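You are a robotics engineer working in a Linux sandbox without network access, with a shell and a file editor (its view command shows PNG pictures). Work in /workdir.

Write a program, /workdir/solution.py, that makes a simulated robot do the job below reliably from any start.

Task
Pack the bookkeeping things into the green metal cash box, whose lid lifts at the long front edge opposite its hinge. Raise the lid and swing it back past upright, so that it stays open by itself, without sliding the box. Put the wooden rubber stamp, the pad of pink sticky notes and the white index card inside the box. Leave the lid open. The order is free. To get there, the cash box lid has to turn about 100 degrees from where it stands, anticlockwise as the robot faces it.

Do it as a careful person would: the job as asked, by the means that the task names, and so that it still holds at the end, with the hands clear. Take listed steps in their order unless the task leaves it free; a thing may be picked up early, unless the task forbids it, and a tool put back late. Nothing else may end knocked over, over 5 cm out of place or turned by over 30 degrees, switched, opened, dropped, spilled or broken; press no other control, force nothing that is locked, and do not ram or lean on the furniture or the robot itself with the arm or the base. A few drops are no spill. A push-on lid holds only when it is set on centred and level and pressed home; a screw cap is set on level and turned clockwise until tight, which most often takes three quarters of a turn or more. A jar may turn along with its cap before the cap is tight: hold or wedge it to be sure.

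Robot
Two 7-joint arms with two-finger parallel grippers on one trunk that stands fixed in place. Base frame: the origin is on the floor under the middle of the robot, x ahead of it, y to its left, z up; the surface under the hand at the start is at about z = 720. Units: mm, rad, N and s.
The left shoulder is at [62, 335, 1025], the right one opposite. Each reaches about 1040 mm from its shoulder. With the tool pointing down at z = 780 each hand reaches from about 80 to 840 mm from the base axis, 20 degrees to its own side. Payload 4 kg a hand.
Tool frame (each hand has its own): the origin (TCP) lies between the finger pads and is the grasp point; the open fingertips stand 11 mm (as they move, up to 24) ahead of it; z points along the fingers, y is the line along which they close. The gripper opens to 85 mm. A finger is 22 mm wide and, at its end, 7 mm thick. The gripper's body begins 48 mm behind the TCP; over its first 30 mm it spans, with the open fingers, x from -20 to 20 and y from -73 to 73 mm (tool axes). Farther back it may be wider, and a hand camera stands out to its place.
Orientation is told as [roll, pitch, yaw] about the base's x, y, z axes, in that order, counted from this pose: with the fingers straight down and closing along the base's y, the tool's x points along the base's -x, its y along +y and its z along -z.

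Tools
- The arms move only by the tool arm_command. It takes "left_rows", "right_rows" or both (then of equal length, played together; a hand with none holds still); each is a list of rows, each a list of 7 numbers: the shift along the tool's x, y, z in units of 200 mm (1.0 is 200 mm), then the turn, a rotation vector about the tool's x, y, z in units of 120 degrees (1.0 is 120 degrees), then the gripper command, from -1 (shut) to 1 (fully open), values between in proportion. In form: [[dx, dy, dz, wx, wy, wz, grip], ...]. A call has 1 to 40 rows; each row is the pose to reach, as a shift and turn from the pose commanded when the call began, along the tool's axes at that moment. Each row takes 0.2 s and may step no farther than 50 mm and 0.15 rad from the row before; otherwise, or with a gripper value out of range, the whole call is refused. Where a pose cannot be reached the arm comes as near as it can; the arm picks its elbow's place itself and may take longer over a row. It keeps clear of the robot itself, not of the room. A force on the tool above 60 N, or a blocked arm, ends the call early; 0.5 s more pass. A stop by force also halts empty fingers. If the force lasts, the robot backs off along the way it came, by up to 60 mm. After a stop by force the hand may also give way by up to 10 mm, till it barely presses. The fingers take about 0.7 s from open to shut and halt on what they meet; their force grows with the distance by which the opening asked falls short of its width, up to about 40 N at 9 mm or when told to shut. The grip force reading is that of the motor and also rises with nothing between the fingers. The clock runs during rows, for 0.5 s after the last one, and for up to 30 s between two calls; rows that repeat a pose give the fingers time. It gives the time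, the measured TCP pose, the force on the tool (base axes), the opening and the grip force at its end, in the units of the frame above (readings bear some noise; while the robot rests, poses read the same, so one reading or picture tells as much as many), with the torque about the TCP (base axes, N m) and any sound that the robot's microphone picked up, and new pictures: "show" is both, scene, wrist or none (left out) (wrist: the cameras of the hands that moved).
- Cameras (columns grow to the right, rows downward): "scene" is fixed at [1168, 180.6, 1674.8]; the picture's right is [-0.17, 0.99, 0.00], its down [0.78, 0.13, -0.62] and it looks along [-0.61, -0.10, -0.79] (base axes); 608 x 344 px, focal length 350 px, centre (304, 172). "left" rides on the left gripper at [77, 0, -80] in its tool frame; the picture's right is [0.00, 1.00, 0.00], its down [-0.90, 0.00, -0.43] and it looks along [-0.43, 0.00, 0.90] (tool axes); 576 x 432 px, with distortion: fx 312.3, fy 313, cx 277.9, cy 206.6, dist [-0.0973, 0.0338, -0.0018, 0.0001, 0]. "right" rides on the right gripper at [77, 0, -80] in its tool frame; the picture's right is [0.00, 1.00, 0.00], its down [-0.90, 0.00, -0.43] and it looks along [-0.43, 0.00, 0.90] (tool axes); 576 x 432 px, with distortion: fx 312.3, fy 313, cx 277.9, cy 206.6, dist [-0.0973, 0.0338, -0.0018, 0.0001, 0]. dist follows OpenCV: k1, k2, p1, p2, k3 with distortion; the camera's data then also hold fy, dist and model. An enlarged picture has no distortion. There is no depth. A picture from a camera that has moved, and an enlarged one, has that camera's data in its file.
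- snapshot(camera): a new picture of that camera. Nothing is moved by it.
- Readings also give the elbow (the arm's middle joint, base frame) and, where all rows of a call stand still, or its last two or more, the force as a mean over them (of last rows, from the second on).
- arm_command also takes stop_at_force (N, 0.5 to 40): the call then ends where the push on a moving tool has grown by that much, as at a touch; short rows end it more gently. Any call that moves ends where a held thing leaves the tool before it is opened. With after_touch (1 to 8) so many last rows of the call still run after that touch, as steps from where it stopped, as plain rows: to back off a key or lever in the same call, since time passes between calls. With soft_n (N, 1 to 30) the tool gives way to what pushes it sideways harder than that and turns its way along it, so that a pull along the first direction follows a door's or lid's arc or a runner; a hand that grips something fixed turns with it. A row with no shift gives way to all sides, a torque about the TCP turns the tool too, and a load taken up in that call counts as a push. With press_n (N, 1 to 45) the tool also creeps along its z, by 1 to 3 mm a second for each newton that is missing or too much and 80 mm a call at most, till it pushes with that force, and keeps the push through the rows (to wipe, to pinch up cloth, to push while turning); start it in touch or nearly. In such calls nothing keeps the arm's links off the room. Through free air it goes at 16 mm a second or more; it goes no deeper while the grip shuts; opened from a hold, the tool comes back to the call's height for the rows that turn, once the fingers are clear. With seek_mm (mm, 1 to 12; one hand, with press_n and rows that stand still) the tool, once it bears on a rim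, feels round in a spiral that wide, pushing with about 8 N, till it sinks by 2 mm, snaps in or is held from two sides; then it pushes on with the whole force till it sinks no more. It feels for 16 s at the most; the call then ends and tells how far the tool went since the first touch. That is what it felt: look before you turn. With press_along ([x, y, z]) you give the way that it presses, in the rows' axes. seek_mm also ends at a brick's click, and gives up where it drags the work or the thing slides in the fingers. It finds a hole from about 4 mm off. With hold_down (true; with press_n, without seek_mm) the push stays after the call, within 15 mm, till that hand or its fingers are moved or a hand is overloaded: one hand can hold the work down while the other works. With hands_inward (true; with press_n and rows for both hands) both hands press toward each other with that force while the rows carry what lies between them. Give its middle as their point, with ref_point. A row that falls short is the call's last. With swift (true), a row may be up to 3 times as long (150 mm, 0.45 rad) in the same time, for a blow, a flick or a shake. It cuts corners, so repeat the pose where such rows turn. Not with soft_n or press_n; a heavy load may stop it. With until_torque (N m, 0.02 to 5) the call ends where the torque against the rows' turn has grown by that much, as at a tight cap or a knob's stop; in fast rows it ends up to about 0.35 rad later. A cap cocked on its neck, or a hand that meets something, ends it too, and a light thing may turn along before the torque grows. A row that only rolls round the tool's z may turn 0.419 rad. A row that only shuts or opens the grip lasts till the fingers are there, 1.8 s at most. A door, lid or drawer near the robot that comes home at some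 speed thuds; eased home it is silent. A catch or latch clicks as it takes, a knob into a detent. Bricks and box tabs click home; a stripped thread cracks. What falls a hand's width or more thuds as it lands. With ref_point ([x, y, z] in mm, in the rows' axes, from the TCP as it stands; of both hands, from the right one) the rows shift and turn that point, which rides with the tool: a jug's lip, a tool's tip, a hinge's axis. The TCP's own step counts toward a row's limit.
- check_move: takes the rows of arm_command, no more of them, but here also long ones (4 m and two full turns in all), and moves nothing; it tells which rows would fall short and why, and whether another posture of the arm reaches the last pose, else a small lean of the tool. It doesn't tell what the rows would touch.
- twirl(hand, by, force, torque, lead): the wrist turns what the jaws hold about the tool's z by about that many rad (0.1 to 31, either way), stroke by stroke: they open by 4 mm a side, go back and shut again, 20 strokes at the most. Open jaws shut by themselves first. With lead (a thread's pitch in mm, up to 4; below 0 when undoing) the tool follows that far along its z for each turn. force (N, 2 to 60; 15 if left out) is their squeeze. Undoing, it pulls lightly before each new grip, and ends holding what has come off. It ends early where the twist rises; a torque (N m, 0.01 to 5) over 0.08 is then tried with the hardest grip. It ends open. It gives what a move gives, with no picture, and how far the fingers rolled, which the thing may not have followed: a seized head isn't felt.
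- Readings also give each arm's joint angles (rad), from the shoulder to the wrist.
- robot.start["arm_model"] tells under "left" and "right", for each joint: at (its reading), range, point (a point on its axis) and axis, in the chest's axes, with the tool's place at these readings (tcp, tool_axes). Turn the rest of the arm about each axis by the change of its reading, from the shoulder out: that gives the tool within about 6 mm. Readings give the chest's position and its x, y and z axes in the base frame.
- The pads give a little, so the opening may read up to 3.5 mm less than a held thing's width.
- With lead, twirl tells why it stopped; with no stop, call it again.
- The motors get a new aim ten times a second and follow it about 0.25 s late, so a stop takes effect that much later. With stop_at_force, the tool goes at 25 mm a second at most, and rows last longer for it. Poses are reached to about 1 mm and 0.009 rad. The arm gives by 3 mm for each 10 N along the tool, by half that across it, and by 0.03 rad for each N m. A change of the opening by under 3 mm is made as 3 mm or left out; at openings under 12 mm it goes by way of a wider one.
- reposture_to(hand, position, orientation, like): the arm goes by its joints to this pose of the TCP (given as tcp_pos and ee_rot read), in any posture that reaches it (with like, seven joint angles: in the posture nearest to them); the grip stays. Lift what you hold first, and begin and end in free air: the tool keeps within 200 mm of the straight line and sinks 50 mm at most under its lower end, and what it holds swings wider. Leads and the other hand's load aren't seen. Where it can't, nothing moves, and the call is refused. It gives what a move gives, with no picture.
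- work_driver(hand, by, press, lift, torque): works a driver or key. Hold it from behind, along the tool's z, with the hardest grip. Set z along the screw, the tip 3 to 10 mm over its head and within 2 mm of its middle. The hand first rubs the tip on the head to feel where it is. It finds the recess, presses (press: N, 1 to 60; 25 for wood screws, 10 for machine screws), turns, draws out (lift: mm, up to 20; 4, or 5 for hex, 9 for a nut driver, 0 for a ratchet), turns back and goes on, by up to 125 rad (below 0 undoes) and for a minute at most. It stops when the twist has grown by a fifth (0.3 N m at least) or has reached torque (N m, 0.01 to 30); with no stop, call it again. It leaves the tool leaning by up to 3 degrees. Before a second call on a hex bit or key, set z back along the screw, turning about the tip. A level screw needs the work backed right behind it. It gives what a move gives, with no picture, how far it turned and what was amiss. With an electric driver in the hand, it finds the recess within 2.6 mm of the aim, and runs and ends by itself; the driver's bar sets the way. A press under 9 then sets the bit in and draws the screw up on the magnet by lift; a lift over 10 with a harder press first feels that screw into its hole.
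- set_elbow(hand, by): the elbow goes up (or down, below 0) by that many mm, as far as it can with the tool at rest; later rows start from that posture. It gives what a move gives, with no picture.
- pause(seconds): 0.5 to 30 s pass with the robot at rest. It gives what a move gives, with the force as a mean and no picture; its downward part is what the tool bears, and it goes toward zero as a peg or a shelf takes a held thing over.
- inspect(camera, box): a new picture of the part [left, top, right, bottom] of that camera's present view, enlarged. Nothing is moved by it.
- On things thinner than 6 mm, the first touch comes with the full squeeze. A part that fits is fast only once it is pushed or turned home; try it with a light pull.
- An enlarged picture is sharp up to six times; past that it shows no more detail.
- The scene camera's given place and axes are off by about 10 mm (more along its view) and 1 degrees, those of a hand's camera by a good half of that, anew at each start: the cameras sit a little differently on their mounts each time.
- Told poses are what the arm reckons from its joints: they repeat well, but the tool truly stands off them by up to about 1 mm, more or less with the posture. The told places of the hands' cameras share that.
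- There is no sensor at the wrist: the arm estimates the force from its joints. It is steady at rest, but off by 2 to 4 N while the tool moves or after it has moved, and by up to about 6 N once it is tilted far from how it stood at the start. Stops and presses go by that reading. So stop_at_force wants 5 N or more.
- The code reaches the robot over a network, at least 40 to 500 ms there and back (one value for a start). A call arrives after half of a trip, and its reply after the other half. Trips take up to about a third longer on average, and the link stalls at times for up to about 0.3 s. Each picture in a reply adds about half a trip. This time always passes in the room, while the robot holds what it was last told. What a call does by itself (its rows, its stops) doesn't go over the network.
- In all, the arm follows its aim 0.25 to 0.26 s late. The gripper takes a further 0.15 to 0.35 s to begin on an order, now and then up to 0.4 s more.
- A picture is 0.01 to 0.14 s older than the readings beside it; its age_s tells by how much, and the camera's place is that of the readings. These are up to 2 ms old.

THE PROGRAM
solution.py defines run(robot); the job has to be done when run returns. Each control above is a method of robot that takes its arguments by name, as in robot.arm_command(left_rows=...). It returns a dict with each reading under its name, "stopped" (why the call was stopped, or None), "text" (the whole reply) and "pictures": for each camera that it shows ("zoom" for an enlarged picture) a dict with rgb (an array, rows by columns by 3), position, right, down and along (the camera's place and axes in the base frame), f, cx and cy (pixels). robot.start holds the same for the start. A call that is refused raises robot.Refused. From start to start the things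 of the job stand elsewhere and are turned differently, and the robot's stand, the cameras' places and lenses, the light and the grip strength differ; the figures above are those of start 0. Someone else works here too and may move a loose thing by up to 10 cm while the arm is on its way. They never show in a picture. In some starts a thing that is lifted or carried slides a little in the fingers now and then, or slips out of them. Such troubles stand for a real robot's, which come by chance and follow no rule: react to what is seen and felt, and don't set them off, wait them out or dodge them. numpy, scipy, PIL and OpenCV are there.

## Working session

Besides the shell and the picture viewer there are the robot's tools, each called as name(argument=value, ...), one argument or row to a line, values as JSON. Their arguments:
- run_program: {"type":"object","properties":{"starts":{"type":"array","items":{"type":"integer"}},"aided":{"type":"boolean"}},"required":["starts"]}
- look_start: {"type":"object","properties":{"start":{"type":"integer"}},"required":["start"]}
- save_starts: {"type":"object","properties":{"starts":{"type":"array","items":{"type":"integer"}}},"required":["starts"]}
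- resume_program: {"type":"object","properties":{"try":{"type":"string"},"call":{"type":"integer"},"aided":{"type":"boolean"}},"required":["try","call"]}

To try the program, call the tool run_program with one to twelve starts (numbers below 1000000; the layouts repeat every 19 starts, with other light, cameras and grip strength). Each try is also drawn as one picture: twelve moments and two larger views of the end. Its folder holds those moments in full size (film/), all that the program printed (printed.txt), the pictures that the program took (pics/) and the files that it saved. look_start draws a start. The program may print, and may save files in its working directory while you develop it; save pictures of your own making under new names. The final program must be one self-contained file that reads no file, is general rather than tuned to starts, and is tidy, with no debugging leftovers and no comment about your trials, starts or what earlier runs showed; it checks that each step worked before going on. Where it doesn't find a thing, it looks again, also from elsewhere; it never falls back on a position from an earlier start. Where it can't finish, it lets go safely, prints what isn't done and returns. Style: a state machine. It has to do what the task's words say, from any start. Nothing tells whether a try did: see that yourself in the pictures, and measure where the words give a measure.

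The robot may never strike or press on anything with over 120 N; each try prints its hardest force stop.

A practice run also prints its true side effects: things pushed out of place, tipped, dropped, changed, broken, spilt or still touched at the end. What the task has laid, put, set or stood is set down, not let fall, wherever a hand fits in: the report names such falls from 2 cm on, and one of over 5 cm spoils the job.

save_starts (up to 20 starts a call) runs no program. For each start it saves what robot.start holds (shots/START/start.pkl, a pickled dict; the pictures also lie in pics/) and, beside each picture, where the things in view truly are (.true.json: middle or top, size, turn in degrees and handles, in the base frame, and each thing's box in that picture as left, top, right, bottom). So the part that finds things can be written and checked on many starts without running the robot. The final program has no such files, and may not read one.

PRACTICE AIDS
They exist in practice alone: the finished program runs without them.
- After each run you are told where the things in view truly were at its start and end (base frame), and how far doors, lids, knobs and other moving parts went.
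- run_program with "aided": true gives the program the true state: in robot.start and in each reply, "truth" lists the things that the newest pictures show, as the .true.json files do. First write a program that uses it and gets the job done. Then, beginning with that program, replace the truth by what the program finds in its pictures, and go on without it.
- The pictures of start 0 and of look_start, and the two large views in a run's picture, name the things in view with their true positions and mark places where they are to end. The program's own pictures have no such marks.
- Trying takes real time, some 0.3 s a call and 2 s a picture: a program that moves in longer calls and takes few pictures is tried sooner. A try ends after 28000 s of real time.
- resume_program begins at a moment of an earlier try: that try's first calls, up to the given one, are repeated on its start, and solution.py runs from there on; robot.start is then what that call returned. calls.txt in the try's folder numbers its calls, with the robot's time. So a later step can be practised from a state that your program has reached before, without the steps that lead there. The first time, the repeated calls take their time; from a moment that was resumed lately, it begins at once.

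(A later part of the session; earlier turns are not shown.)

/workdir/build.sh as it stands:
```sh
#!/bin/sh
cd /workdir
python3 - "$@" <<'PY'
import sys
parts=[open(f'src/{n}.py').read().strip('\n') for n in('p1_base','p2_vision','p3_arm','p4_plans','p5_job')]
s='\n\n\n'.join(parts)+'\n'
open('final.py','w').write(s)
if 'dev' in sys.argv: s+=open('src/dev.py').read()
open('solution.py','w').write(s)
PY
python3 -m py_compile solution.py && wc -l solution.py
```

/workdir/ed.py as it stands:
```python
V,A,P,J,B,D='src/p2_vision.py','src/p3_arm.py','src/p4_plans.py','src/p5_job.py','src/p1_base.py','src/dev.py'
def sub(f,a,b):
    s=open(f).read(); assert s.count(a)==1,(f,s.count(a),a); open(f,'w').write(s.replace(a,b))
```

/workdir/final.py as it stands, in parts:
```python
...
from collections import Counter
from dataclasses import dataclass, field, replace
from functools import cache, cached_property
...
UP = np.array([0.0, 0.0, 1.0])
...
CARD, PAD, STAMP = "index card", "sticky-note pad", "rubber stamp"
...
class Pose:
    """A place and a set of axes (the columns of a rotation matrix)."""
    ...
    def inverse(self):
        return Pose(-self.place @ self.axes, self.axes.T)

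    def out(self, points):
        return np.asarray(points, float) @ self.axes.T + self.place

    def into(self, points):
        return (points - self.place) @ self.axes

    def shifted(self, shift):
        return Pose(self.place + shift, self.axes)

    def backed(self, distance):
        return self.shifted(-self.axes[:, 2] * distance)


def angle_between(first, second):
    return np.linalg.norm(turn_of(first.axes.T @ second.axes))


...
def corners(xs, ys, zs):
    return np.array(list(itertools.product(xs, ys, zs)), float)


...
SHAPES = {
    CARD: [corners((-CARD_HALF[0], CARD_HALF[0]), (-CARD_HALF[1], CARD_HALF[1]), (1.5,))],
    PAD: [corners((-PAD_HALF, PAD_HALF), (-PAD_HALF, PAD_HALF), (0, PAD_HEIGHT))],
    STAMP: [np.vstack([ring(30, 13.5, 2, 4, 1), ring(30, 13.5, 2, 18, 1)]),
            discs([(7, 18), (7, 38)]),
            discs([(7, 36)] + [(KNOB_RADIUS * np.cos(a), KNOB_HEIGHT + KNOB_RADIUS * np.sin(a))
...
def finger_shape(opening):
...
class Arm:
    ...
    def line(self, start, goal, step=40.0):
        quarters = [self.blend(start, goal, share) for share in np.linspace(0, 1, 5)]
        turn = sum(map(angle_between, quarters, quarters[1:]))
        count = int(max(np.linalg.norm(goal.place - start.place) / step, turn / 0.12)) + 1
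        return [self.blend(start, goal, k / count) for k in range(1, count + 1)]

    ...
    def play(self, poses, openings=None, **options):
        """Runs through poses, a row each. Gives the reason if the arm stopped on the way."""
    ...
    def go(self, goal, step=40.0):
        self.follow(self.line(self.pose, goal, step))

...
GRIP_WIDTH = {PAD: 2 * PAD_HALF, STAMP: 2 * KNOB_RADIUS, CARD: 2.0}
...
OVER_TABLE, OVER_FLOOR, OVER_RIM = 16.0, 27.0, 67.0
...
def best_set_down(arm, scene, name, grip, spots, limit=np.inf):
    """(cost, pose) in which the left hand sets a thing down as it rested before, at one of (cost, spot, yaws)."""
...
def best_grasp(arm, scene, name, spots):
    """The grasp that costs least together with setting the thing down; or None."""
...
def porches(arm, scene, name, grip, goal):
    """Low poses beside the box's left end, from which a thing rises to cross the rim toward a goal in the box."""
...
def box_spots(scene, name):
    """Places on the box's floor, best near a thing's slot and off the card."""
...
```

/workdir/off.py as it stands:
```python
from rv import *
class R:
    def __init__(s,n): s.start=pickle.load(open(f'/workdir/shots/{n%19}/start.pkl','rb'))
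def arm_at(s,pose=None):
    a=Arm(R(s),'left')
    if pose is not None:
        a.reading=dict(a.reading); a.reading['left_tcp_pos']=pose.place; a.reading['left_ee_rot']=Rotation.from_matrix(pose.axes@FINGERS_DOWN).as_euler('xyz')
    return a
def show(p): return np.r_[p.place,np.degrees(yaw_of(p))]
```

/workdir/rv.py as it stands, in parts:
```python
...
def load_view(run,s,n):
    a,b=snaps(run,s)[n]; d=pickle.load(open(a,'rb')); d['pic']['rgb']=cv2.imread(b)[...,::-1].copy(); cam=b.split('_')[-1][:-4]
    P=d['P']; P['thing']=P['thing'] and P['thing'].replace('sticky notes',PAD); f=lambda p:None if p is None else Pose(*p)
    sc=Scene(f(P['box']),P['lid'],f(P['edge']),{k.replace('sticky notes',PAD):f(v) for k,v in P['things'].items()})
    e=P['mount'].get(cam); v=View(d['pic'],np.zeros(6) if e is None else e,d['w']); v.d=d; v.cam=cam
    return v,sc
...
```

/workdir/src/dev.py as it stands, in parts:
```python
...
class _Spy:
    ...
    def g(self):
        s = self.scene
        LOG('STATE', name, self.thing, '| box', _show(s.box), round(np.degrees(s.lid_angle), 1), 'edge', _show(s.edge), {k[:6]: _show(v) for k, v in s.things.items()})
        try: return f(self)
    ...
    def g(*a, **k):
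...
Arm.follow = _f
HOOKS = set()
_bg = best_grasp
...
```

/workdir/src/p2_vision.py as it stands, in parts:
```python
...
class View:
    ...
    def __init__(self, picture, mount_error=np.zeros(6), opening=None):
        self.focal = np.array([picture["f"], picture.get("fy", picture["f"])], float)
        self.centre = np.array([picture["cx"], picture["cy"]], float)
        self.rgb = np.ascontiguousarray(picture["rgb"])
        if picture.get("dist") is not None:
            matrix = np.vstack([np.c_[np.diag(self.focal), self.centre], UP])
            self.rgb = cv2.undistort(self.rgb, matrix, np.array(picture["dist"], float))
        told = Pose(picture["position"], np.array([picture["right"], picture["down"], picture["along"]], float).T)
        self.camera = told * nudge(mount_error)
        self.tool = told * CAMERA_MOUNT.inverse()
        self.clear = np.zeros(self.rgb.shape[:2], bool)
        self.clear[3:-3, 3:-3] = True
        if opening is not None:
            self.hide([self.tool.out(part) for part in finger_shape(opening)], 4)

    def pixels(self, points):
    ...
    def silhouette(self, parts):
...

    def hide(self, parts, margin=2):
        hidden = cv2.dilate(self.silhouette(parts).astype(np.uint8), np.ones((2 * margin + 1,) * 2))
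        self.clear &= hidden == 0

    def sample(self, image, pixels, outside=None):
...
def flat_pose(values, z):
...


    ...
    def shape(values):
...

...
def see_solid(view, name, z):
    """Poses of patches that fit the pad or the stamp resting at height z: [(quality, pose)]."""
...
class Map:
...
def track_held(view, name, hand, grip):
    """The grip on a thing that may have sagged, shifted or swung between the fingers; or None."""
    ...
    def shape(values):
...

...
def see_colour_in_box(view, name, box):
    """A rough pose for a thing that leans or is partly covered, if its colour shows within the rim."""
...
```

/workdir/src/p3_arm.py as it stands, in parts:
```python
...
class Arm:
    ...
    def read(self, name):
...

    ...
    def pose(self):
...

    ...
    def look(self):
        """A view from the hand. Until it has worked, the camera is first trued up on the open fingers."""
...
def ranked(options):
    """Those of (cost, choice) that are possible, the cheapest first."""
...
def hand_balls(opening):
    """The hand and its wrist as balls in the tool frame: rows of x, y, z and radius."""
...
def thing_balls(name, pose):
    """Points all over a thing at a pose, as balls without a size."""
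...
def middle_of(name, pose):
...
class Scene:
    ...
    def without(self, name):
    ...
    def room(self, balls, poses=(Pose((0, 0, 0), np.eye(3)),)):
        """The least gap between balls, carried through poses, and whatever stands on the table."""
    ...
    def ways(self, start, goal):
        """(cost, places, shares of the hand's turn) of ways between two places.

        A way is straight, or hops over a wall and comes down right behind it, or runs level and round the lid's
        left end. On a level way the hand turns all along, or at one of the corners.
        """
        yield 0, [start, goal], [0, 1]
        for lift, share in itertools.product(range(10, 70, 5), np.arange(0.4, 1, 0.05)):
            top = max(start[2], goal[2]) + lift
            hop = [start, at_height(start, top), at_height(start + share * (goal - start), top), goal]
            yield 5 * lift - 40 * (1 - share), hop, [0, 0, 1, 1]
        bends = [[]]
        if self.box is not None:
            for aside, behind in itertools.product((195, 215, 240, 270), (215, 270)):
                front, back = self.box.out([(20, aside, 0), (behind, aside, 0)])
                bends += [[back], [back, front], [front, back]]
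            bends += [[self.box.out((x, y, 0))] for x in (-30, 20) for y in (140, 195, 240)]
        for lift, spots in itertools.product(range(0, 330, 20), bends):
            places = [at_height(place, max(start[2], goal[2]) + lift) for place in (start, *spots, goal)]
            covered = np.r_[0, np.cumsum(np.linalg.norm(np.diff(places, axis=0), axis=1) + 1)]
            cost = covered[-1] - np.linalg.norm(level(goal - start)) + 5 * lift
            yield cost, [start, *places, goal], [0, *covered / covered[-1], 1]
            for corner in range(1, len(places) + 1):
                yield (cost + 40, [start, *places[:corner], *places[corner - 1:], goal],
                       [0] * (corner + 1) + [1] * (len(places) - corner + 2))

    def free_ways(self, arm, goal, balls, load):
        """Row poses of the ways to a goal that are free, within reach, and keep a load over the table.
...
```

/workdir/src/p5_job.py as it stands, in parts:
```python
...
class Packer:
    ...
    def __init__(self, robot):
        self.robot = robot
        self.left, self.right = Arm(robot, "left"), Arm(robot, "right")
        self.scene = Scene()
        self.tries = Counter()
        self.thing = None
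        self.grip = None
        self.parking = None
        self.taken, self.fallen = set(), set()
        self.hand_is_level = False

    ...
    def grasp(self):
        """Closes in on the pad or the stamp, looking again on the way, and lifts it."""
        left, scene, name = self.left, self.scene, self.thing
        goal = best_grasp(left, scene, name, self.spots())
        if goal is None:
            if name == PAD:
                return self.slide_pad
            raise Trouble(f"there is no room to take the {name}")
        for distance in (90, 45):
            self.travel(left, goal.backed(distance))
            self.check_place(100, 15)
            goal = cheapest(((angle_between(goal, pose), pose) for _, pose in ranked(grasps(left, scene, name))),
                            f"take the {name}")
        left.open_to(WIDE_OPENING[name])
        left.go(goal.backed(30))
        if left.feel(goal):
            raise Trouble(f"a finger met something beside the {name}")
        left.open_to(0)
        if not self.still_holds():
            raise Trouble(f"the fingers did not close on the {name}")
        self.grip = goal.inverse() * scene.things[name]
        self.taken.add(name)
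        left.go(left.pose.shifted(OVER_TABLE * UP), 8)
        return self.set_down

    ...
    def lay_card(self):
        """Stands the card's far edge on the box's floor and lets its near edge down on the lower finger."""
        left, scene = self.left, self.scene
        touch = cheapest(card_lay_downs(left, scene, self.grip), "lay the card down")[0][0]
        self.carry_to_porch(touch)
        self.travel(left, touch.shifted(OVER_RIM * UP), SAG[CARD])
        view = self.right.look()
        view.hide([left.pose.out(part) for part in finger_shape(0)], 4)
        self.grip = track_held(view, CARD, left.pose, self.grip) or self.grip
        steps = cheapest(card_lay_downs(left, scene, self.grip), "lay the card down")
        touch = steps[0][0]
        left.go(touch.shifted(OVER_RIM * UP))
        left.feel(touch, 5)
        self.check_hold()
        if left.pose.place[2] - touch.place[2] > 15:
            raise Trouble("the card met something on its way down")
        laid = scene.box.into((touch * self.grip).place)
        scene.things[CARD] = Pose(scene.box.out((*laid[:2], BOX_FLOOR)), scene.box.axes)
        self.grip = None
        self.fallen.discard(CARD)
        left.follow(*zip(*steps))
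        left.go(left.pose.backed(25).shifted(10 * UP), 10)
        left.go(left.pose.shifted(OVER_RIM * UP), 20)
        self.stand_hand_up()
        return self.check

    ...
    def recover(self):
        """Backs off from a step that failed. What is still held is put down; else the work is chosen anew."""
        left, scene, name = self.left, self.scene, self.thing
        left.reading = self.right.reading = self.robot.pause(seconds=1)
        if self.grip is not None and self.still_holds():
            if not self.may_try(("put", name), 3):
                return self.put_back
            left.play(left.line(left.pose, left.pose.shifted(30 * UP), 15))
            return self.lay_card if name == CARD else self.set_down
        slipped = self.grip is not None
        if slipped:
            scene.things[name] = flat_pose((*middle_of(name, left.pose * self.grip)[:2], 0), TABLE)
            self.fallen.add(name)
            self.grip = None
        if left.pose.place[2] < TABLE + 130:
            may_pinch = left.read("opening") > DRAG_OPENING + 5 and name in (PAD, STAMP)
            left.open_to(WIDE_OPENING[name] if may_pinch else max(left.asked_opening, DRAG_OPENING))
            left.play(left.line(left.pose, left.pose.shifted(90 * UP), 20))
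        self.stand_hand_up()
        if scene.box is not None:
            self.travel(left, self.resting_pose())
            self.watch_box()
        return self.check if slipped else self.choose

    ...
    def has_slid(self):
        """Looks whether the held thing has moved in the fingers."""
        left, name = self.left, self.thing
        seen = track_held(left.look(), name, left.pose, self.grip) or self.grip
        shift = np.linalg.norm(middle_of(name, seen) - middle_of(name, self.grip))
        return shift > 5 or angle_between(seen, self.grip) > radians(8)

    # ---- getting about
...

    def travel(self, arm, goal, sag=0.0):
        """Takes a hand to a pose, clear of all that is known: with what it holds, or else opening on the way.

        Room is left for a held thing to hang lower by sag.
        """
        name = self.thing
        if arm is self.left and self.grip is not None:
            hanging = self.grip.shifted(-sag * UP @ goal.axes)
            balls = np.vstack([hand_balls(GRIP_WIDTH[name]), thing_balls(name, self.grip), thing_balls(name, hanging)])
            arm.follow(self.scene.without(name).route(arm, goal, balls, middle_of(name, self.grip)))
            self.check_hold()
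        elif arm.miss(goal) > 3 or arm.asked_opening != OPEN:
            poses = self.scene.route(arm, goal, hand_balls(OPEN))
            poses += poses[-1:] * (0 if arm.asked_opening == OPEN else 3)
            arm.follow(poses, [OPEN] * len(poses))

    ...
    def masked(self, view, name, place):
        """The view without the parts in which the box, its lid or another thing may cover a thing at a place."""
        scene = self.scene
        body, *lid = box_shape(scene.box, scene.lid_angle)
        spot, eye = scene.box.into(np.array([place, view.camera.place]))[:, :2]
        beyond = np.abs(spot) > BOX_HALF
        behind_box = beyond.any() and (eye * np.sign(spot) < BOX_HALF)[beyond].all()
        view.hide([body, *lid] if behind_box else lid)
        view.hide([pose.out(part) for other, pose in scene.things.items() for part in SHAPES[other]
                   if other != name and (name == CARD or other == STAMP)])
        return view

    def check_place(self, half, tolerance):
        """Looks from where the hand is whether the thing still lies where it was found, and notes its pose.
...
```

View /workdir/view/a.png

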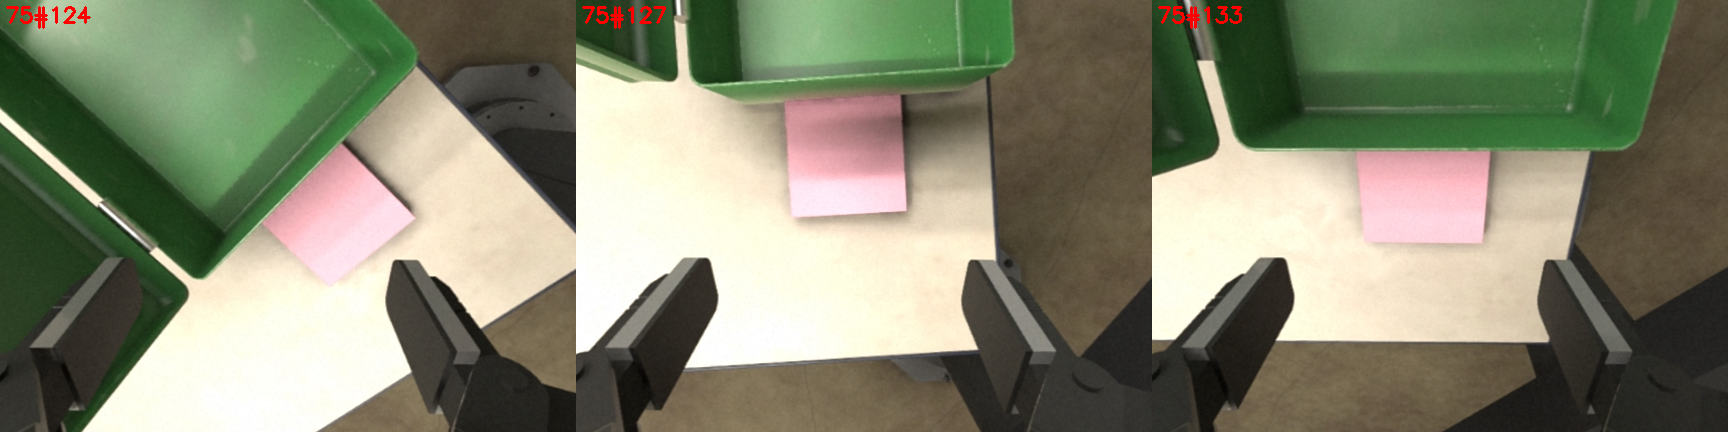

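```bash
cd /workdir && python3 - <<'E'
from ed import *
sub(V,'''    def hide(self, parts, margin=2):
        hidden = cv2.dilate(self.silhouette(parts).astype(np.uint8), np.ones((2 * margin + 1,) * 2))
        self.clear &= hidden == 0
''','''    def hiding(self, parts, margin=2):
        """The same view without what lies within a margin of a shape."""
        view = copy(self)
        hidden = cv2.dilate(self.silhouette(parts).astype(np.uint8), np.ones((2 * margin + 1,) * 2))
        view.clear = self.clear & (hidden == 0)
        return view
''')
sub(V,"            self.hide([self.tool.out(part) for part in finger_shape(opening)], 4)\n","            self.clear = self.hiding([self.tool.out(part) for part in finger_shape(opening)], 4).clear\n")
sub(B,"from dataclasses import","from copy import copy\nfrom dataclasses import")
sub(J,'''        view = self.right.look()
        view.hide([left.pose.out(part) for part in finger_shape(0)], 4)
''','''        view = self.right.look().hiding([left.pose.out(part) for part in finger_shape(0)], 4)
''')
sub(J,'''        view = self.right.look()
        view.hide([self.left.pose.out(corners((-50, 115), (-75, 75), (25, -320)))])
''','''        view = self.right.look().hiding([self.left.pose.out(corners((-50, 115), (-75, 75), (25, -320)))])
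''')
sub(J,'''        view.hide([body, *lid] if behind_box else lid)
        view.hide([pose.out(part) for other, pose in scene.things.items() for part in SHAPES[other]
                   if other != name and (name == CARD or other == STAMP)])
        return view
''','''        others = [pose.out(part) for other, pose in scene.things.items() for part in SHAPES[other]
                  if other != name and (name == CARD or other == STAMP)]
        return view.hiding([body] if behind_box else [], 10).hiding(lid + others)
''')
E
sed -i 's/if name==CARD: v.hide(\(.*\), 4)/if name==CARD: v=v.hiding(\1, 4)/' t37.py; grep -n "\.hide(" src/*.py
cat > t38.py <<'E'
from off import *
exec(open('src/p5_job.py').read())
class PP(Packer):
    def __init__(s,sc): s.scene=sc
for n,pl in ((124,(412,-70,720)),(127,(412,-70,720)),(133,(412,-70,720))):
    v,sc=load_view('039',75,n); print([(round(q,2),show(p)) for q,p in see_solid(PP(sc).masked(v,PAD,np.array(pl,float)),PAD,720)])
for n in (86,92,124):
    v,sc=load_view('039',70,n); print(see_colour_in_box(PP(sc).masked(v,CARD,sc.box.place),CARD,sc.box))
v,sc=load_view('039',70,58); sc.things[PAD]=flat_pose((546,-5.2,radians(32.4)),720)
a=arm_at(70,Pose(*v.d['P']['left'])); g=best_grasp(a,sc,PAD,list(box_spots(sc,PAD))); grip=g.inverse()*sc.things[PAD]
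a=arm_at(70,g.shifted(16*UP)); print(sc.box.into(g.place),g.axes[:,2]@sc.box.axes,sc.box.into(sc.things[STAMP].place))
goal=best_set_down(a,sc,PAD,grip,list(box_spots(sc,PAD)))[1]; porch=ranked(porches(a,sc,PAD,grip,goal))[0][1]
balls=np.vstack([hand_balls(76),thing_balls(PAD,grip)]); o=sc.without(PAD); print(o.room(balls,[a.pose]),sc.box.into(porch.place))
t=time.time(); w=next(o.free_ways(a,porch,balls,middle_of(PAD,grip)),None); print(time.time()-t,w and (np.array([sc.box.into(p.place) for p in w])[::3],o.room(balls,w)))
E
python3 t38.py; sed -i 's/(195, 215, 240, 270), (215, 270))/(195, 215, 240, 270), (160, 215, 270))/' src/p3_arm.py; python3 t38.py | tail -n +7
```

```text
[(np.float64(0.86), array([411.3, -70.3, 720. ,  44.4]))]
[(np.float64(0.97), array([411. , -70.4, 720. ,  44.4]))]
[(np.float64(0.79), array([412.8, -70.3, 720. ,  44.6]))]
None
None
None
[151.2 109.   19.8] [-0.4  0.1 -0.9] [301.6 194.5   0. ]
-0.14723592382227935 [  0.  220.   35.8]
28.440955638885498 None
[151.2 109.   19.8] [-0.4  0.1 -0.9] [301.6 194.5   0. ]
-0.14723592382227935 [  0.  220.   35.8]
38.240866899490356 None
```

```bash
cd /workdir && python3 - <<'E'
from ed import *
sub(J,'''        left.go(left.pose.shifted(OVER_TABLE * UP), 8)
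        return self.set_down''','''        left.go(self.raised(OVER_TABLE), 8)
        return self.set_down''')
sub(J,"left.play(left.line(left.pose, left.pose.shifted(30 * UP), 15))","left.play(left.line(left.pose, self.raised(30), 15))")
sub(J,"left.play(left.line(left.pose, left.pose.shifted(90 * UP), 20))","left.play(left.line(left.pose, self.raised(90), 20))")
sub(J,'''    def travel(self, arm, goal, sag=0.0):''','''    def left_balls(self):
        if self.grip is None:
            return hand_balls(self.left.asked_opening)
        return np.vstack([hand_balls(GRIP_WIDTH[self.thing]), thing_balls(self.thing, self.grip)])

    def raised(self, height):
        """The left hand's pose at a greater height: straight up, or back along the fingers if that is more open."""
        start, others = self.left.pose, self.scene.without(self.thing)
        goals = [start.shifted(height * UP), start.backed(height / max(-start.axes[2, 2], 0.7))]
        return max(goals, key=lambda goal: min(others.room(self.left_balls(), self.left.line(start, goal, 10)), 6))

    def travel(self, arm, goal, sag=0.0):''')
sub(J,'''            hanging = self.grip.shifted(-sag * UP @ goal.axes)
            balls = np.vstack([hand_balls(GRIP_WIDTH[name]), thing_balls(name, self.grip), thing_balls(name, hanging)])
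''','''            balls = np.vstack([self.left_balls(), thing_balls(name, self.grip.shifted(-sag * UP @ goal.axes))])
''')
sub(A,"(160, 215, 270)","(215, 270)")
E
cat >> t38.py <<'E'
P_=PP(sc); P_.left=arm_at(70,g); P_.grip=grip; P_.thing=PAD
for h in (16,30,30):
    p=P_.raised(h); P_.left=a=arm_at(70,p); print(sc.box.into(p.place),o.room(balls,[p]))
    t=time.time(); w=next(o.free_ways(a,porch,balls,middle_of(PAD,grip)),None); print(time.time()-t,w and (np.array([sc.box.into(p.place) for p in w])[::3],o.room(balls,w)))
    if w: break
E
sed -i '/^t=time.time(); w=next/d' t38.py; python3 t38.py | tail -n +7
```

```text
[151.2 109.   19.8] [-0.4  0.1 -0.9] [301.6 194.5   0. ]
-0.14723592382227935 [  0.  220.   35.8]
[158.1 107.5  35.8] 6.5669391015189404
26.020435571670532 None
[171.2 104.6  65.8] 6.414397224644063
1.0775129795074463 (array([[171.2, 104.6,  65.8],
       [204. , 187.4,  65.8],
       [161.2, 216.3,  65.8],
       [ 80.6, 218.1,  65.8],
       [  0. , 220. ,  65.8],
       [  0. , 220. ,  65.8],
       [  0. , 220. ,  65.8],
       [  0. , 220. ,  65.8],
       [  0. , 220. ,  65.8],
       [  0. , 220. ,  65.8],
       [  0. , 220. ,  65.8],
       [  0. , 220. ,  65.8],
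       [  0. , 220. ,  65.8],
       [  0. , 220. ,  50.8]]), np.float64(4.517348652596425))
```

```bash
cd /workdir && ./build.sh dev; awk 'length>120{print FILENAME": "FNR}' final.py
```

```text
1818 solution.py
```

run_program(
  starts=[70,75,79,80,81,82,83,84,85,86,87,88],
  aided=true,
)

```text
start 70: the program ran to its end; ended at 259 s after 161 calls; force stops 0; side effects: none; picture: runs/040_start70/film.png
truly, at the start (base frame, mm): cash box lid middle [518.0, -189.0, 796.0], turned to -0.0 degrees (shut 0.0, open 105.0); rubber stamp middle [597.0, 167.0, 759.0], turned 125.0 degrees; sticky notes middle [535.0, 82.0, 725.0], turned -60.0 degrees; index card middle [725.0, 401.0, 721.0], turned 47.0 degrees; cash box middle [520.0, -187.0, 746.0], turned -45.0 degrees
truly, at the end (base frame, mm): cash box lid middle [612.0, -96.0, 854.0], turned to 105.0 degrees (shut 0.0, open 105.0); rubber stamp middle [440.0, -166.0, 763.0], turned 135.0 degrees; cash box top [520.0, -187.0, 724.0], turned -45.0 degrees; sticky notes middle [520.0, -159.0, 729.0], turned -45.0 degrees; index card middle [569.0, -236.0, 725.0], turned 44.0 degrees; cash box middle [520.0, -187.0, 746.0], turned -45.0 degrees
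truly, parts that move: cash box lid turns from 0 (shut) to 105 (open) degrees: -0 at the start, -0 to 105 on the way, 105 at the end
The lid is open and all three things are in the box.

start 75: the program ran to its end; ended at 387 s after 269 calls; force stops 0; side effects: none; picture: runs/040_start75/film.png
truly, at the start (base frame, mm): cash box lid middle [518.0, -189.0, 796.0], turned to -0.0 degrees (shut 0.0, open 105.0); rubber stamp middle [607.0, 30.0, 759.0], turned -99.0 degrees; sticky notes middle [448.0, 37.0, 725.0], turned -44.0 degrees; index card middle [745.0, 218.0, 721.0], turned -28.0 degrees; cash box middle [520.0, -187.0, 746.0], turned -45.0 degrees
truly, at the end (base frame, mm): cash box lid middle [612.0, -95.0, 854.0], turned to 105.0 degrees (shut 0.0, open 105.0); rubber stamp middle [434.0, -172.0, 763.0], turned -46.0 degrees; cash box top [520.0, -187.0, 724.0], turned -45.0 degrees; sticky notes middle [519.0, -158.0, 729.0], turned 134.0 degrees; index card middle [546.0, -217.0, 732.0], turned -46.0 degrees; cash box middle [520.0, -187.0, 746.0], turned -45.0 degrees
truly, parts that move: cash box lid turns from 0 (shut) to 105 (open) degrees: -0 at the start, -0 to 105 on the way, 105 at the end
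set_down: stopped in row 6 (left hand): the held thing left the tool; the commanded pose is now the measured one
set_down: stopped in row 7 (left hand): the held thing left the tool; the commanded pose is now the measured one
set_down: stopped in row 8 (left hand): the held thing left the tool; the commanded pose is now the measured one
The lid is open and all three things are in the box.

start 79: the program ran to its end; ended at 299 s after 202 calls; force stops 0; side effects: none; picture: runs/040_start79/film.png
truly, at the start (base frame, mm): cash box lid middle [518.0, -189.0, 796.0], turned to -0.0 degrees (shut 0.0, open 105.0); rubber stamp middle [648.0, 11.0, 759.0], turned -39.0 degrees; sticky notes middle [421.0, 64.0, 725.0], turned 20.0 degrees; index card middle [751.0, 205.0, 721.0], turned 115.0 degrees; cash box middle [520.0, -187.0, 746.0], turned -45.0 degrees
truly, at the end (base frame, mm): cash box lid middle [612.0, -95.0, 854.0], turned to 105.0 degrees (shut 0.0, open 105.0); rubber stamp middle [441.0, -164.0, 763.0], turned -47.0 degrees; cash box top [520.0, -187.0, 724.0], turned -45.0 degrees; sticky notes middle [518.0, -156.0, 729.0], turned -135.0 degrees; index card middle [546.0, -213.0, 732.0], turned 135.0 degrees; cash box middle [520.0, -187.0, 746.0], turned -45.0 degrees
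truly, parts that move: cash box lid turns from 0 (shut) to 105 (open) degrees: -0 at the start, -0 to 105 on the way, 105 at the end
grasp: a finger met something beside the sticky-note pad
set_down: stopped in row 5 (left hand): the held thing left the tool; the commanded pose is now the measured one
The lid is open and all three things are in the box.

start 80: the program ran to its end; ended at 280 s after 161 calls; force stops 0; side effects: none; picture: runs/040_start80/film.png
truly, at the start (base frame, mm): cash box lid middle [553.0, -154.0, 796.0], turned to -0.0 degrees (shut 0.0, open 105.0); rubber stamp middle [712.0, 234.0, 759.0], turned -169.0 degrees; sticky notes middle [549.0, 141.0, 725.0], turned 33.0 degrees; index card middle [841.0, 306.0, 721.0], turned -110.0 degrees
truly, at the end (base frame, mm): cash box lid middle [647.0, -60.0, 854.0], turned to 105.0 degrees (shut 0.0, open 105.0); rubber stamp middle [471.0, -137.0, 763.0], turned 135.0 degrees; cash box top [555.0, -152.0, 724.0], turned -45.0 degrees; sticky notes middle [555.0, -124.0, 729.0], turned -135.0 degrees; index card middle [602.0, -193.0, 725.0], turned -131.0 degrees; cash box middle [555.0, -152.0, 746.0], turned -45.0 degrees
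truly, parts that move: cash box lid turns from 0 (shut) to 105 (open) degrees: -0 at the start, -0 to 105 on the way, 105 at the end
The lid is open and all three things are in the box.

start 81: the program ran to its end; ended at 417 s after 266 calls; force stops 0; side effects: none; picture: runs/040_start81/film.png
truly, at the start (base frame, mm): cash box lid middle [518.0, -189.0, 796.0], turned to -0.0 degrees (shut 0.0, open 105.0); rubber stamp middle [567.0, 228.0, 759.0], turned -156.0 degrees; sticky notes middle [546.0, 7.0, 725.0], turned -95.0 degrees; index card middle [747.0, 331.0, 721.0], turned 102.0 degrees; cash box middle [520.0, -187.0, 746.0], turned -45.0 degrees
truly, at the end (base frame, mm): cash box lid middle [612.0, -96.0, 854.0], turned to 105.0 degrees (shut 0.0, open 105.0); rubber stamp middle [435.0, -174.0, 763.0], turned 138.0 degrees; cash box top [520.0, -187.0, 724.0], turned -45.0 degrees; sticky notes middle [521.0, -161.0, 729.0], turned -45.0 degrees; index card middle [552.0, -214.0, 732.0], turned 128.0 degrees; cash box middle [520.0, -187.0, 746.0], turned -45.0 degrees
truly, parts that move: cash box lid turns from 0 (shut) to 105 (open) degrees: -0 at the start, -0 to 105 on the way, 105 at the end
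set_down: stopped in row 1 (left hand): the held thing left the tool; the commanded pose is now the measured one
The lid is open and all three things are in the box.

start 82: the program ran to its end; ended at 253 s after 137 calls; force stops 0; side effects: none; picture: runs/040_start82/film.png
truly, at the start (base frame, mm): cash box lid middle [553.0, -224.0, 796.0], turned to -0.0 degrees (shut 0.0, open 105.0); rubber stamp middle [713.0, 42.0, 759.0], turned -161.0 degrees; sticky notes middle [590.0, 184.0, 725.0], turned -171.0 degrees; index card middle [738.0, 298.0, 721.0], turned 64.0 degrees; cash box middle [555.0, -223.0, 746.0], turned -45.0 degrees
truly, at the end (base frame, mm): cash box lid middle [647.0, -131.0, 854.0], turned to 105.0 degrees (shut 0.0, open 105.0); rubber stamp middle [472.0, -206.0, 763.0], turned 135.0 degrees; cash box top [555.0, -223.0, 724.0], turned -45.0 degrees; sticky notes middle [549.0, -185.0, 729.0], turned 45.0 degrees; index card middle [601.0, -270.0, 725.0], turned 44.0 degrees; cash box middle [555.0, -223.0, 746.0], turned -45.0 degrees
truly, parts that move: cash box lid turns from 0 (shut) to 105 (open) degrees: -0 at the start, -0 to 105 on the way, 105 at the end
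The lid is open and all three things are in the box.

start 83: the program ran to its end; ended at 273 s after 141 calls; force stops 0; side effects: none; picture: runs/040_start83/film.png
truly, at the start (base frame, mm): cash box lid middle [483.0, -224.0, 796.0], turned to -0.0 degrees (shut 0.0, open 105.0); rubber stamp middle [705.0, 115.0, 759.0], turned 29.0 degrees; sticky notes middle [468.0, 82.0, 725.0], turned -115.0 degrees; index card middle [610.0, 253.0, 721.0], turned -110.0 degrees; cash box middle [484.0, -223.0, 746.0], turned -45.0 degrees
truly, at the end (base frame, mm): cash box lid middle [576.0, -131.0, 854.0], turned to 105.0 degrees (shut 0.0, open 105.0); rubber stamp middle [406.0, -174.0, 763.0], turned 45.0 degrees; cash box top [484.0, -223.0, 724.0], turned -45.0 degrees; sticky notes middle [485.0, -195.0, 729.0], turned 135.0 degrees; index card middle [504.0, -251.0, 733.0], turned -59.0 degrees; cash box middle [484.0, -223.0, 746.0], turned -45.0 degrees
truly, parts that move: cash box lid turns from 0 (shut) to 105 (open) degrees: -0 at the start, -0 to 105 on the way, 105 at the end
The lid is open and all three things are in the box.

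start 84: the program ran to its end; ended at 312 s after 199 calls; force stops 0; side effects: none; picture: runs/040_start84/film.png
truly, at the start (base frame, mm): cash box lid middle [518.0, -189.0, 796.0], turned to -0.0 degrees (shut 0.0, open 105.0); rubber stamp middle [658.0, 146.0, 759.0], turned -120.0 degrees; sticky notes middle [561.0, 194.0, 725.0], turned 113.0 degrees; index card middle [763.0, 353.0, 721.0], turned -150.0 degrees; cash box middle [520.0, -187.0, 746.0], turned -45.0 degrees
truly, at the end (base frame, mm): cash box lid middle [612.0, -95.0, 854.0], turned to 105.0 degrees (shut 0.0, open 105.0); rubber stamp middle [446.0, -143.0, 763.0], turned -136.0 degrees; cash box top [520.0, -187.0, 724.0], turned -45.0 degrees; sticky notes middle [522.0, -157.0, 729.0], turned -135.0 degrees; index card middle [561.0, -233.0, 725.0], turned -137.0 degrees; cash box middle [520.0, -187.0, 746.0], turned -45.0 degrees
truly, parts that move: cash box lid turns from 0 (shut) to 105 (open) degrees: -0 at the start, -0 to 105 on the way, 105 at the end
set_down: stopped in row 17 (left hand): the held thing left the tool; the commanded pose is now the measured one
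grasp: the sticky-note pad is not where it was
The lid is open and all three things are in the box.

start 85: the program ran to its end; ended at 403 s after 220 calls; force stops 0; side effects: none; picture: runs/040_start85/film.png
truly, at the start (base frame, mm): cash box lid middle [518.0, -189.0, 796.0], turned to -0.0 degrees (shut 0.0, open 105.0); rubber stamp middle [647.0, 61.0, 759.0], turned 34.0 degrees; sticky notes middle [348.0, 1.0, 725.0], turned -117.0 degrees; index card middle [728.0, 334.0, 721.0], turned -111.0 degrees; cash box middle [520.0, -187.0, 746.0], turned -45.0 degrees
truly, at the end (base frame, mm): cash box lid middle [612.0, -96.0, 854.0], turned to 105.0 degrees (shut 0.0, open 105.0); rubber stamp middle [442.0, -135.0, 763.0], turned 45.0 degrees; cash box top [520.0, -187.0, 724.0], turned -45.0 degrees; sticky notes middle [520.0, -158.0, 729.0], turned -136.0 degrees; index card middle [542.0, -214.0, 733.0], turned -61.0 degrees; cash box middle [520.0, -187.0, 746.0], turned -45.0 degrees
truly, parts that move: cash box lid turns from 0 (shut) to 105 (open) degrees: -0 at the start, -0 to 105 on the way, 105 at the end
lay_card: stopped in row 9 (left hand): the held thing left the tool; the commanded pose is now the measured one
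The lid is open and all three things are in the box.

start 86: the program ran to its end; ended at 346 s after 182 calls; force stops 0; side effects: none; picture: runs/040_start86/film.png
truly, at the start (base frame, mm): cash box lid middle [518.0, -189.0, 796.0], turned to -0.0 degrees (shut 0.0, open 105.0); rubber stamp middle [630.0, 12.0, 759.0], turned 143.0 degrees; sticky notes middle [637.0, 169.0, 725.0], turned 61.0 degrees; index card middle [704.0, 329.0, 721.0], turned 38.0 degrees; cash box middle [520.0, -187.0, 746.0], turned -45.0 degrees
truly, at the end (base frame, mm): cash box lid middle [612.0, -96.0, 854.0], turned to 105.0 degrees (shut 0.0, open 105.0); rubber stamp middle [440.0, -168.0, 763.0], turned 135.0 degrees; cash box top [520.0, -187.0, 724.0], turned -45.0 degrees; sticky notes middle [520.0, -160.0, 729.0], turned -46.0 degrees; index card middle [567.0, -237.0, 725.0], turned 46.0 degrees; cash box middle [520.0, -187.0, 746.0], turned -45.0 degrees
truly, parts that move: cash box lid turns from 0 (shut) to 105 (open) degrees: -0 at the start, -0 to 105 on the way, 105 at the end
The lid is open and all three things are in the box.

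start 87: the program ran to its end; ended at 326 s after 186 calls; force stops 0; side effects: none; picture: runs/040_start87/film.png
truly, at the start (base frame, mm): cash box lid middle [518.0, -189.0, 796.0], turned to -0.0 degrees (shut 0.0, open 105.0); rubber stamp middle [564.0, -46.0, 759.0], turned 78.0 degrees; sticky notes middle [414.0, 23.0, 725.0], turned 106.0 degrees; index card middle [647.0, 228.0, 721.0], turned -153.0 degrees; cash box middle [520.0, -187.0, 746.0], turned -45.0 degrees
truly, at the end (base frame, mm): cash box lid middle [612.0, -95.0, 854.0], turned to 105.0 degrees (shut 0.0, open 105.0); rubber stamp middle [441.0, -164.0, 763.0], turned 135.0 degrees; cash box top [520.0, -187.0, 724.0], turned -45.0 degrees; sticky notes middle [517.0, -156.0, 729.0], turned 45.0 degrees; index card middle [564.0, -236.0, 725.0], turned -133.0 degrees; cash box middle [520.0, -187.0, 746.0], turned -45.0 degrees
truly, parts that move: cash box lid turns from 0 (shut) to 105 (open) degrees: -0 at the start, -0 to 105 on the way, 105 at the end
The lid is open and all three things are in the box.

start 88: the program ran to its end; ended at 272 s after 148 calls; force stops 0; side effects: none; picture: runs/040_start88/film.png
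truly, at the start (base frame, mm): cash box lid middle [483.0, -224.0, 796.0], turned to -0.0 degrees (shut 0.0, open 105.0); rubber stamp middle [575.0, -5.0, 759.0], turned 18.0 degrees; sticky notes middle [453.0, 34.0, 725.0], turned 92.0 degrees; index card middle [718.0, 226.0, 721.0], turned 97.0 degrees; cash box middle [484.0, -223.0, 746.0], turned -45.0 degrees
truly, at the end (base frame, mm): cash box lid middle [576.0, -131.0, 854.0], turned to 105.0 degrees (shut 0.0, open 105.0); rubber stamp middle [399.0, -206.0, 763.0], turned -45.0 degrees; cash box top [484.0, -223.0, 724.0], turned -45.0 degrees; sticky notes middle [484.0, -194.0, 729.0], turned 135.0 degrees; index card middle [502.0, -251.0, 733.0], turned 125.0 degrees; cash box middle [484.0, -223.0, 746.0], turned -45.0 degrees
truly, parts that move: cash box lid turns from 0 (shut) to 105 (open) degrees: -0 at the start, -0 to 105 on the way, 105 at the end
The lid is open and all three things are in the box.
```

```bash
cd /workdir && rm -rf src_bak2; cp -r src src_bak2; for f in runs/040_*/log.txt runs/039_*/log.txt; do echo -n "$(echo $f | cut -d/ -f2) "; grep "^END" $f | grep -o "('take anew[^)]*): [0-9]*" | tr '\n' ' '; grep "track_held [rs]" $f | sed 's/ *track_held //; s/rubber stamp/S/; s/sticky-note pad/P/' | tr '\n' ' '; echo; done; python3 lg.py 040 79 20 150 s | grep -B12 -A10 "a finger met" | cut -c1-220
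```

```text
040_start70 P [-0.2 -0.1  1.4  0.2] S [-1.3  0.5  1.   4.3] 
040_start75 P [-0.7  0.2  1.8  0.7] S [ 0.3 -0.3  0.5  0.6] 
040_start79 P [-0.3  0.1  2.6  0.3] P [-1.5  0.3  3.   0.6] S [ 0.5 -2.2 -1.4  6.1] 
040_start80 P [ 0.4 -0.3  1.2  0.8] S [-0.1  0.2  0.5  1. ] 
040_start81 ('take anew', 'sticky-note pad'): 2 P [-1.  -0.2  6.6  0.1] P [-0.4 -0.2  6.2  0.4] P [-1.6 -0.5  2.6  0.2] S [-0.1  0.2  1.2  1.3] 
040_start82 P [-0.4  0.4  1.4  0.3] S [-0.   0.1  0.   1.9] 
040_start83 P [-1.1  0.1  1.4  0.3] S [-1.6 -0.6  1.2  4.1] 
040_start84 P [-1.1 -0.7  2.5  0.4] S [-0.6  0.2  1.3  0.8] 
040_start85 ('take anew', 'rubber stamp'): 1 P [0.3 0.3 2.7 0.4] S [ -0.8   3.1 -10.9   8.8] S [-1.7  0.9  1.7  4.9] 
040_start86 P [-1.5 -0.6  0.7  0.2] S [-1.5  0.3  0.7  4.9] 
040_start87 P [-0.3  0.3  2.2  0.9] S [-1.2  1.   0.8  3.7] 
040_start88 P [0.3 0.7 1.7 0.7] S [-1.5  0.5  2.4  1.2] 
039_start1027 P [-0.1 -0.1  2.3  0.5] S [0.1 0.2 0.6 0.2] 
039_start1075 P [-1.1  0.1  0.8  0.2] S [-1.4  0.6  2.   3.7] 
039_start1084 ('take anew', 'sticky-note pad'): 4 P [-0.9 -0.1  5.8  0.8] P [-2.  -0.8  6.4  1.1] P [-0.8 -0.1  6.6  0.8] P [-1.6 -0.3  5.7  1.1] S [-0.4 -0.   4.8  2.4] 
039_start70 P [-1.3  0.1  1.8  0.2] S [-0.6  0.1  0.9  1. ] 
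039_start71 P [-0.3  0.4  1.2  0.4] S [-0.  -0.5  0.6  0.5] 
039_start72 P [0.2 0.2 1.6 0.9] S [ 0.4 -0.1  0.9  0.2] 
039_start73 ('take anew', 'sticky-note pad'): 1 P [0.  0.1 5.6 0.1] P [-0.1  0.1  0.8  0.6] S [-2.9  1.1  2.8  8. ] 
039_start74 P [-0.5  0.   2.7  0.6] S [ 0.2 -0.   0.9  0.8] 
039_start75 P [-0.5 -0.   2.3  0.3] S [0.2 0.1 1.  1.9] 
039_start76 P [-0.3 -0.3  1.7  0.4] S [-0.1  2.  -0.8  4.4] 
039_start77 P [-0.2 -0.   1.8  0.7] S [ 0.2 -0.5  1.3  0.8] 
039_start78 P [-1.1  0.1  1.2  0.2] S [0.3 0.3 0.1 1.4] 
 #31 snap right  T:lid [612,-95,854],105,None
 track_box (0.99,[519.8,-181,720,44.7],105.0)
STATE locate pad 
 #35 snap left 
 see_solid pad [(0.97,[421,64.5,720,20.2],1.0)]
STATE grasp pad 
 #38 snap left 
 see_solid pad [(0.98,[420.9,64.9,720,20.1],1.0)]
 #41 snap left  T:pad [402,41,725],21,0
 see_solid pad [(0.99,[413.7,55.3,720,20.5],1.0)]
 #44 arm_ l n=8 stop_at [413,55.6,741] F [-1.6,-1.3,-0.6] w 85.1 0.1 stopped in row 8 (left hand): the force on the tool changed by as much as was asked; the commanded pose now lies on the rows line,as far along as the t
TROUBLE grasp a finger met something beside the pad
STATE recover pad 
 #50 snap right  T:pad [379,11,725],19,0
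 track_box (0.99,[518.5,-182.2,720,44.5],105.0)
STATE locate pad 
 #54 snap left 
 see_solid pad [(0.97,[379.7,11.6,720,18.9],1.0)]
 #57 snap left 
 see_solid pad [(0.98,[379.6,11.4,720,18.9],1.0)]
STATE grasp pad 
 #61 snap left 
```

```bash
cd /workdir && python3 - <<'E'
from ed import *
sub(J,'''        self.grip = None
        self.parking = None
''','''        self.grip = self.seen_grip = None
        self.parking = None
''')
sub(J,'''        self.taken.add(name)
''','''        self.seen_grip = track_held(left.look(), name, left.pose, self.grip) or self.grip
        self.taken.add(name)
''')
sub(J,'''        """Looks whether the held thing has moved in the fingers."""
        left, name = self.left, self.thing
        seen = track_held(left.look(), name, left.pose, self.grip) or self.grip
        shift = np.linalg.norm(middle_of(name, seen) - middle_of(name, self.grip))
        return shift > 5 or angle_between(seen, self.grip) > radians(8)
''','''        """Looks whether the held thing has moved since the fingers closed on it."""
        left, name, before = self.left, self.thing, self.seen_grip
        now = track_held(left.look(), name, left.pose, before) or before
        shift = np.linalg.norm(middle_of(name, now) - middle_of(name, before))
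        return shift > 3.5 or angle_between(now, before) > radians(8)
''')
sub(J,"self.check_place(100, 15)","self.check_place(100, 8)")
sub(D,"HOOKS = set()","HOOKS = {'slide', 'slidepad', 'boxshift'}")
E
./build.sh dev
```

```text
1819 solution.py
```

run_program(
  starts=[89,90,91,92],
  aided=true,
)

```text
start 89: the program ran to its end; ended at 649 s after 523 calls; force stops 0; side effects: cash box was pushed out of place; picture: runs/041_start89/film.png
truly, at the start (base frame, mm): cash box lid middle [518.0, -189.0, 796.0], turned to -0.0 degrees (shut 0.0, open 105.0); rubber stamp middle [597.0, 167.0, 759.0], turned 125.0 degrees; sticky notes middle [535.0, 82.0, 725.0], turned -60.0 degrees; index card middle [725.0, 401.0, 721.0], turned 47.0 degrees; cash box middle [520.0, -187.0, 746.0], turned -45.0 degrees
truly, at the end (base frame, mm): cash box lid middle [653.0, -141.0, 854.0], turned to 105.0 degrees (shut 0.0, open 105.0); rubber stamp middle [483.0, -207.0, 763.0], turned 135.0 degrees; cash box top [561.0, -232.0, 724.0], turned -45.0 degrees; sticky notes middle [560.0, -202.0, 729.0], turned 45.0 degrees; index card middle [607.0, -278.0, 725.0], turned 43.0 degrees; cash box middle [561.0, -232.0, 746.0], turned -45.0 degrees
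truly, parts that move: cash box lid turns from 0 (shut) to 105 (open) degrees: -0 at the start, -0 to 105 on the way, 105 at the end
set_down: stopped in row 4 (left hand): the held thing left the tool; the commanded pose is now the measured one
set_down: stopped in row 13 (left hand): the held thing left the tool; the commanded pose is now the measured one
set_down: stopped in row 8 (left hand): the held thing left the tool; the commanded pose is now the measured one
set_down: the sticky-note pad has slipped out
set_down: there is no free way for the right hand
set_down: there is no free way for the right hand
set_down: there is no free way for the right hand
set_down: there is no free way for the right hand
set_down: the box has moved
locate: the sticky-note pad was not found
The lid is open and all three things are in the box.

start 90: the program ran to its end; ended at 941 s after 696 calls; force stops 0; side effects: stamp on the floor; cash box was pushed out of place; picture: runs/041_start90/film.png
truly, at the start (base frame, mm): cash box lid middle [483.0, -224.0, 796.0], turned to -0.0 degrees (shut 0.0, open 105.0); rubber stamp middle [557.0, 201.0, 759.0], turned -130.0 degrees; sticky notes middle [578.0, -4.0, 725.0], turned -18.0 degrees; index card middle [726.0, 355.0, 721.0], turned -172.0 degrees; cash box middle [484.0, -223.0, 746.0], turned -45.0 degrees
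truly, at the end (base frame, mm): cash box lid middle [605.0, -211.0, 865.0], turned to 78.2 degrees (shut 0.0, open 105.0); cash box top [536.0, -268.0, 724.0], turned -50.0 degrees; sticky notes middle [525.0, -252.0, 729.0], turned 130.0 degrees; index card middle [571.0, -299.0, 732.0], turned 125.0 degrees; cash box middle [536.0, -268.0, 746.0], turned -50.0 degrees
truly, parts that move: cash box lid turns from 0 (shut) to 105 (open) degrees: -0 at the start, -0 to 105 on the way, 78.2 at the end
set_down: the sticky-note pad has slipped out
grasp: the sticky-note pad is not where it was
set_down: there is no free way for the right hand
set_down: there is no free way for the right hand
set_down: there is no free way for the right hand
set_down: there is no free way for the right hand
set_down: there is no free way for the right hand
set_down: there is no free way for the right hand
set_down: there is no free way for the right hand
set_down: there is no free way for the right hand
set_down: there is no free way for the right hand
set_down: there is no free way for the right hand
set_down: there is no free way for the right hand
Not done: the rubber stamp was not seen in the box

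start 91: the program ran to its end; ended at 784 s after 558 calls; force stops 0; side effects: none; picture: runs/041_start91/film.png
truly, at the start (base frame, mm): cash box lid middle [553.0, -154.0, 796.0], turned to -0.0 degrees (shut 0.0, open 105.0); rubber stamp middle [457.0, 37.0, 759.0], turned -104.0 degrees; sticky notes middle [565.0, 220.0, 725.0], turned -93.0 degrees; index card middle [776.0, 235.0, 721.0], turned -17.0 degrees
truly, at the end (base frame, mm): cash box lid middle [667.0, -82.0, 854.0], turned to 105.0 degrees (shut 0.0, open 105.0); rubber stamp middle [448.0, 38.0, 759.0], turned -108.0 degrees; cash box top [582.0, -181.0, 724.0], turned -41.0 degrees; sticky notes middle [606.0, -173.0, 729.0], turned 139.0 degrees; index card middle [614.0, -207.0, 735.0], turned -44.0 degrees; cash box middle [582.0, -181.0, 746.0], turned -41.0 degrees
truly, parts that move: cash box lid turns from 0 (shut) to 105 (open) degrees: -0 at the start, -0 to 105 on the way, 105 at the end
set_down: the sticky-note pad has slipped out
set_down: there is no free way for the right hand
set_down: there is no room to set the rubber stamp down
set_down: there is no room to set the rubber stamp down
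set_down: there is no room to set the rubber stamp down
set_down: there is no free way for the right hand
set_down: there is no free way for the right hand
set_down: there is no free way for the right hand
set_down: there is no free way for the right hand
set_down: there is no free way for the right hand
set_down: there is no free way for the right hand
set_down: there is no free way for the right hand
Not done: the rubber stamp was not seen in the box
The sticky-note pad was not set down: it slipped out of the fingers and fell into the box.

start 92: the program ran to its end; ended at 761 s after 658 calls; force stops 0; side effects: none; picture: runs/041_start92/film.png
truly, at the start (base frame, mm): cash box lid middle [483.0, -224.0, 796.0], turned to -0.0 degrees (shut 0.0, open 105.0); rubber stamp middle [535.0, -47.0, 759.0], turned -173.0 degrees; sticky notes middle [577.0, 71.0, 725.0], turned 58.0 degrees; index card middle [728.0, 315.0, 721.0], turned -82.0 degrees; cash box middle [484.0, -223.0, 746.0], turned -45.0 degrees
truly, at the end (base frame, mm): cash box lid middle [606.0, -160.0, 854.0], turned to 105.0 degrees (shut 0.0, open 105.0); rubber stamp middle [318.0, -69.0, 736.0], turned -157.0 degrees; cash box top [515.0, -253.0, 724.0], turned -44.0 degrees; sticky notes middle [514.0, -225.0, 729.0], turned -44.0 degrees; index card middle [532.0, -281.0, 733.0], turned -56.0 degrees; cash box middle [515.0, -253.0, 746.0], turned -44.0 degrees
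truly, parts that move: cash box lid turns from 0 (shut) to 105 (open) degrees: -0 at the start, -0 to 105 on the way, 105 at the end
set_down: the sticky-note pad has slipped out
grasp: the sticky-note pad is not where it was
set_down: there is no free way for the right hand
set_down: there is no free way for the right hand
set_down: there is no free way for the right hand
set_down: there is no free way for the right hand
set_down: there is no free way for the right hand
set_down: there is no free way for the right hand
set_down: there is no free way for the right hand
set_down: there is no free way for the right hand
set_down: there is no free way for the right hand
set_down: there is no free way for the right hand
set_down: there is no free way for the right hand
Not done: the rubber stamp was not seen in the box
```

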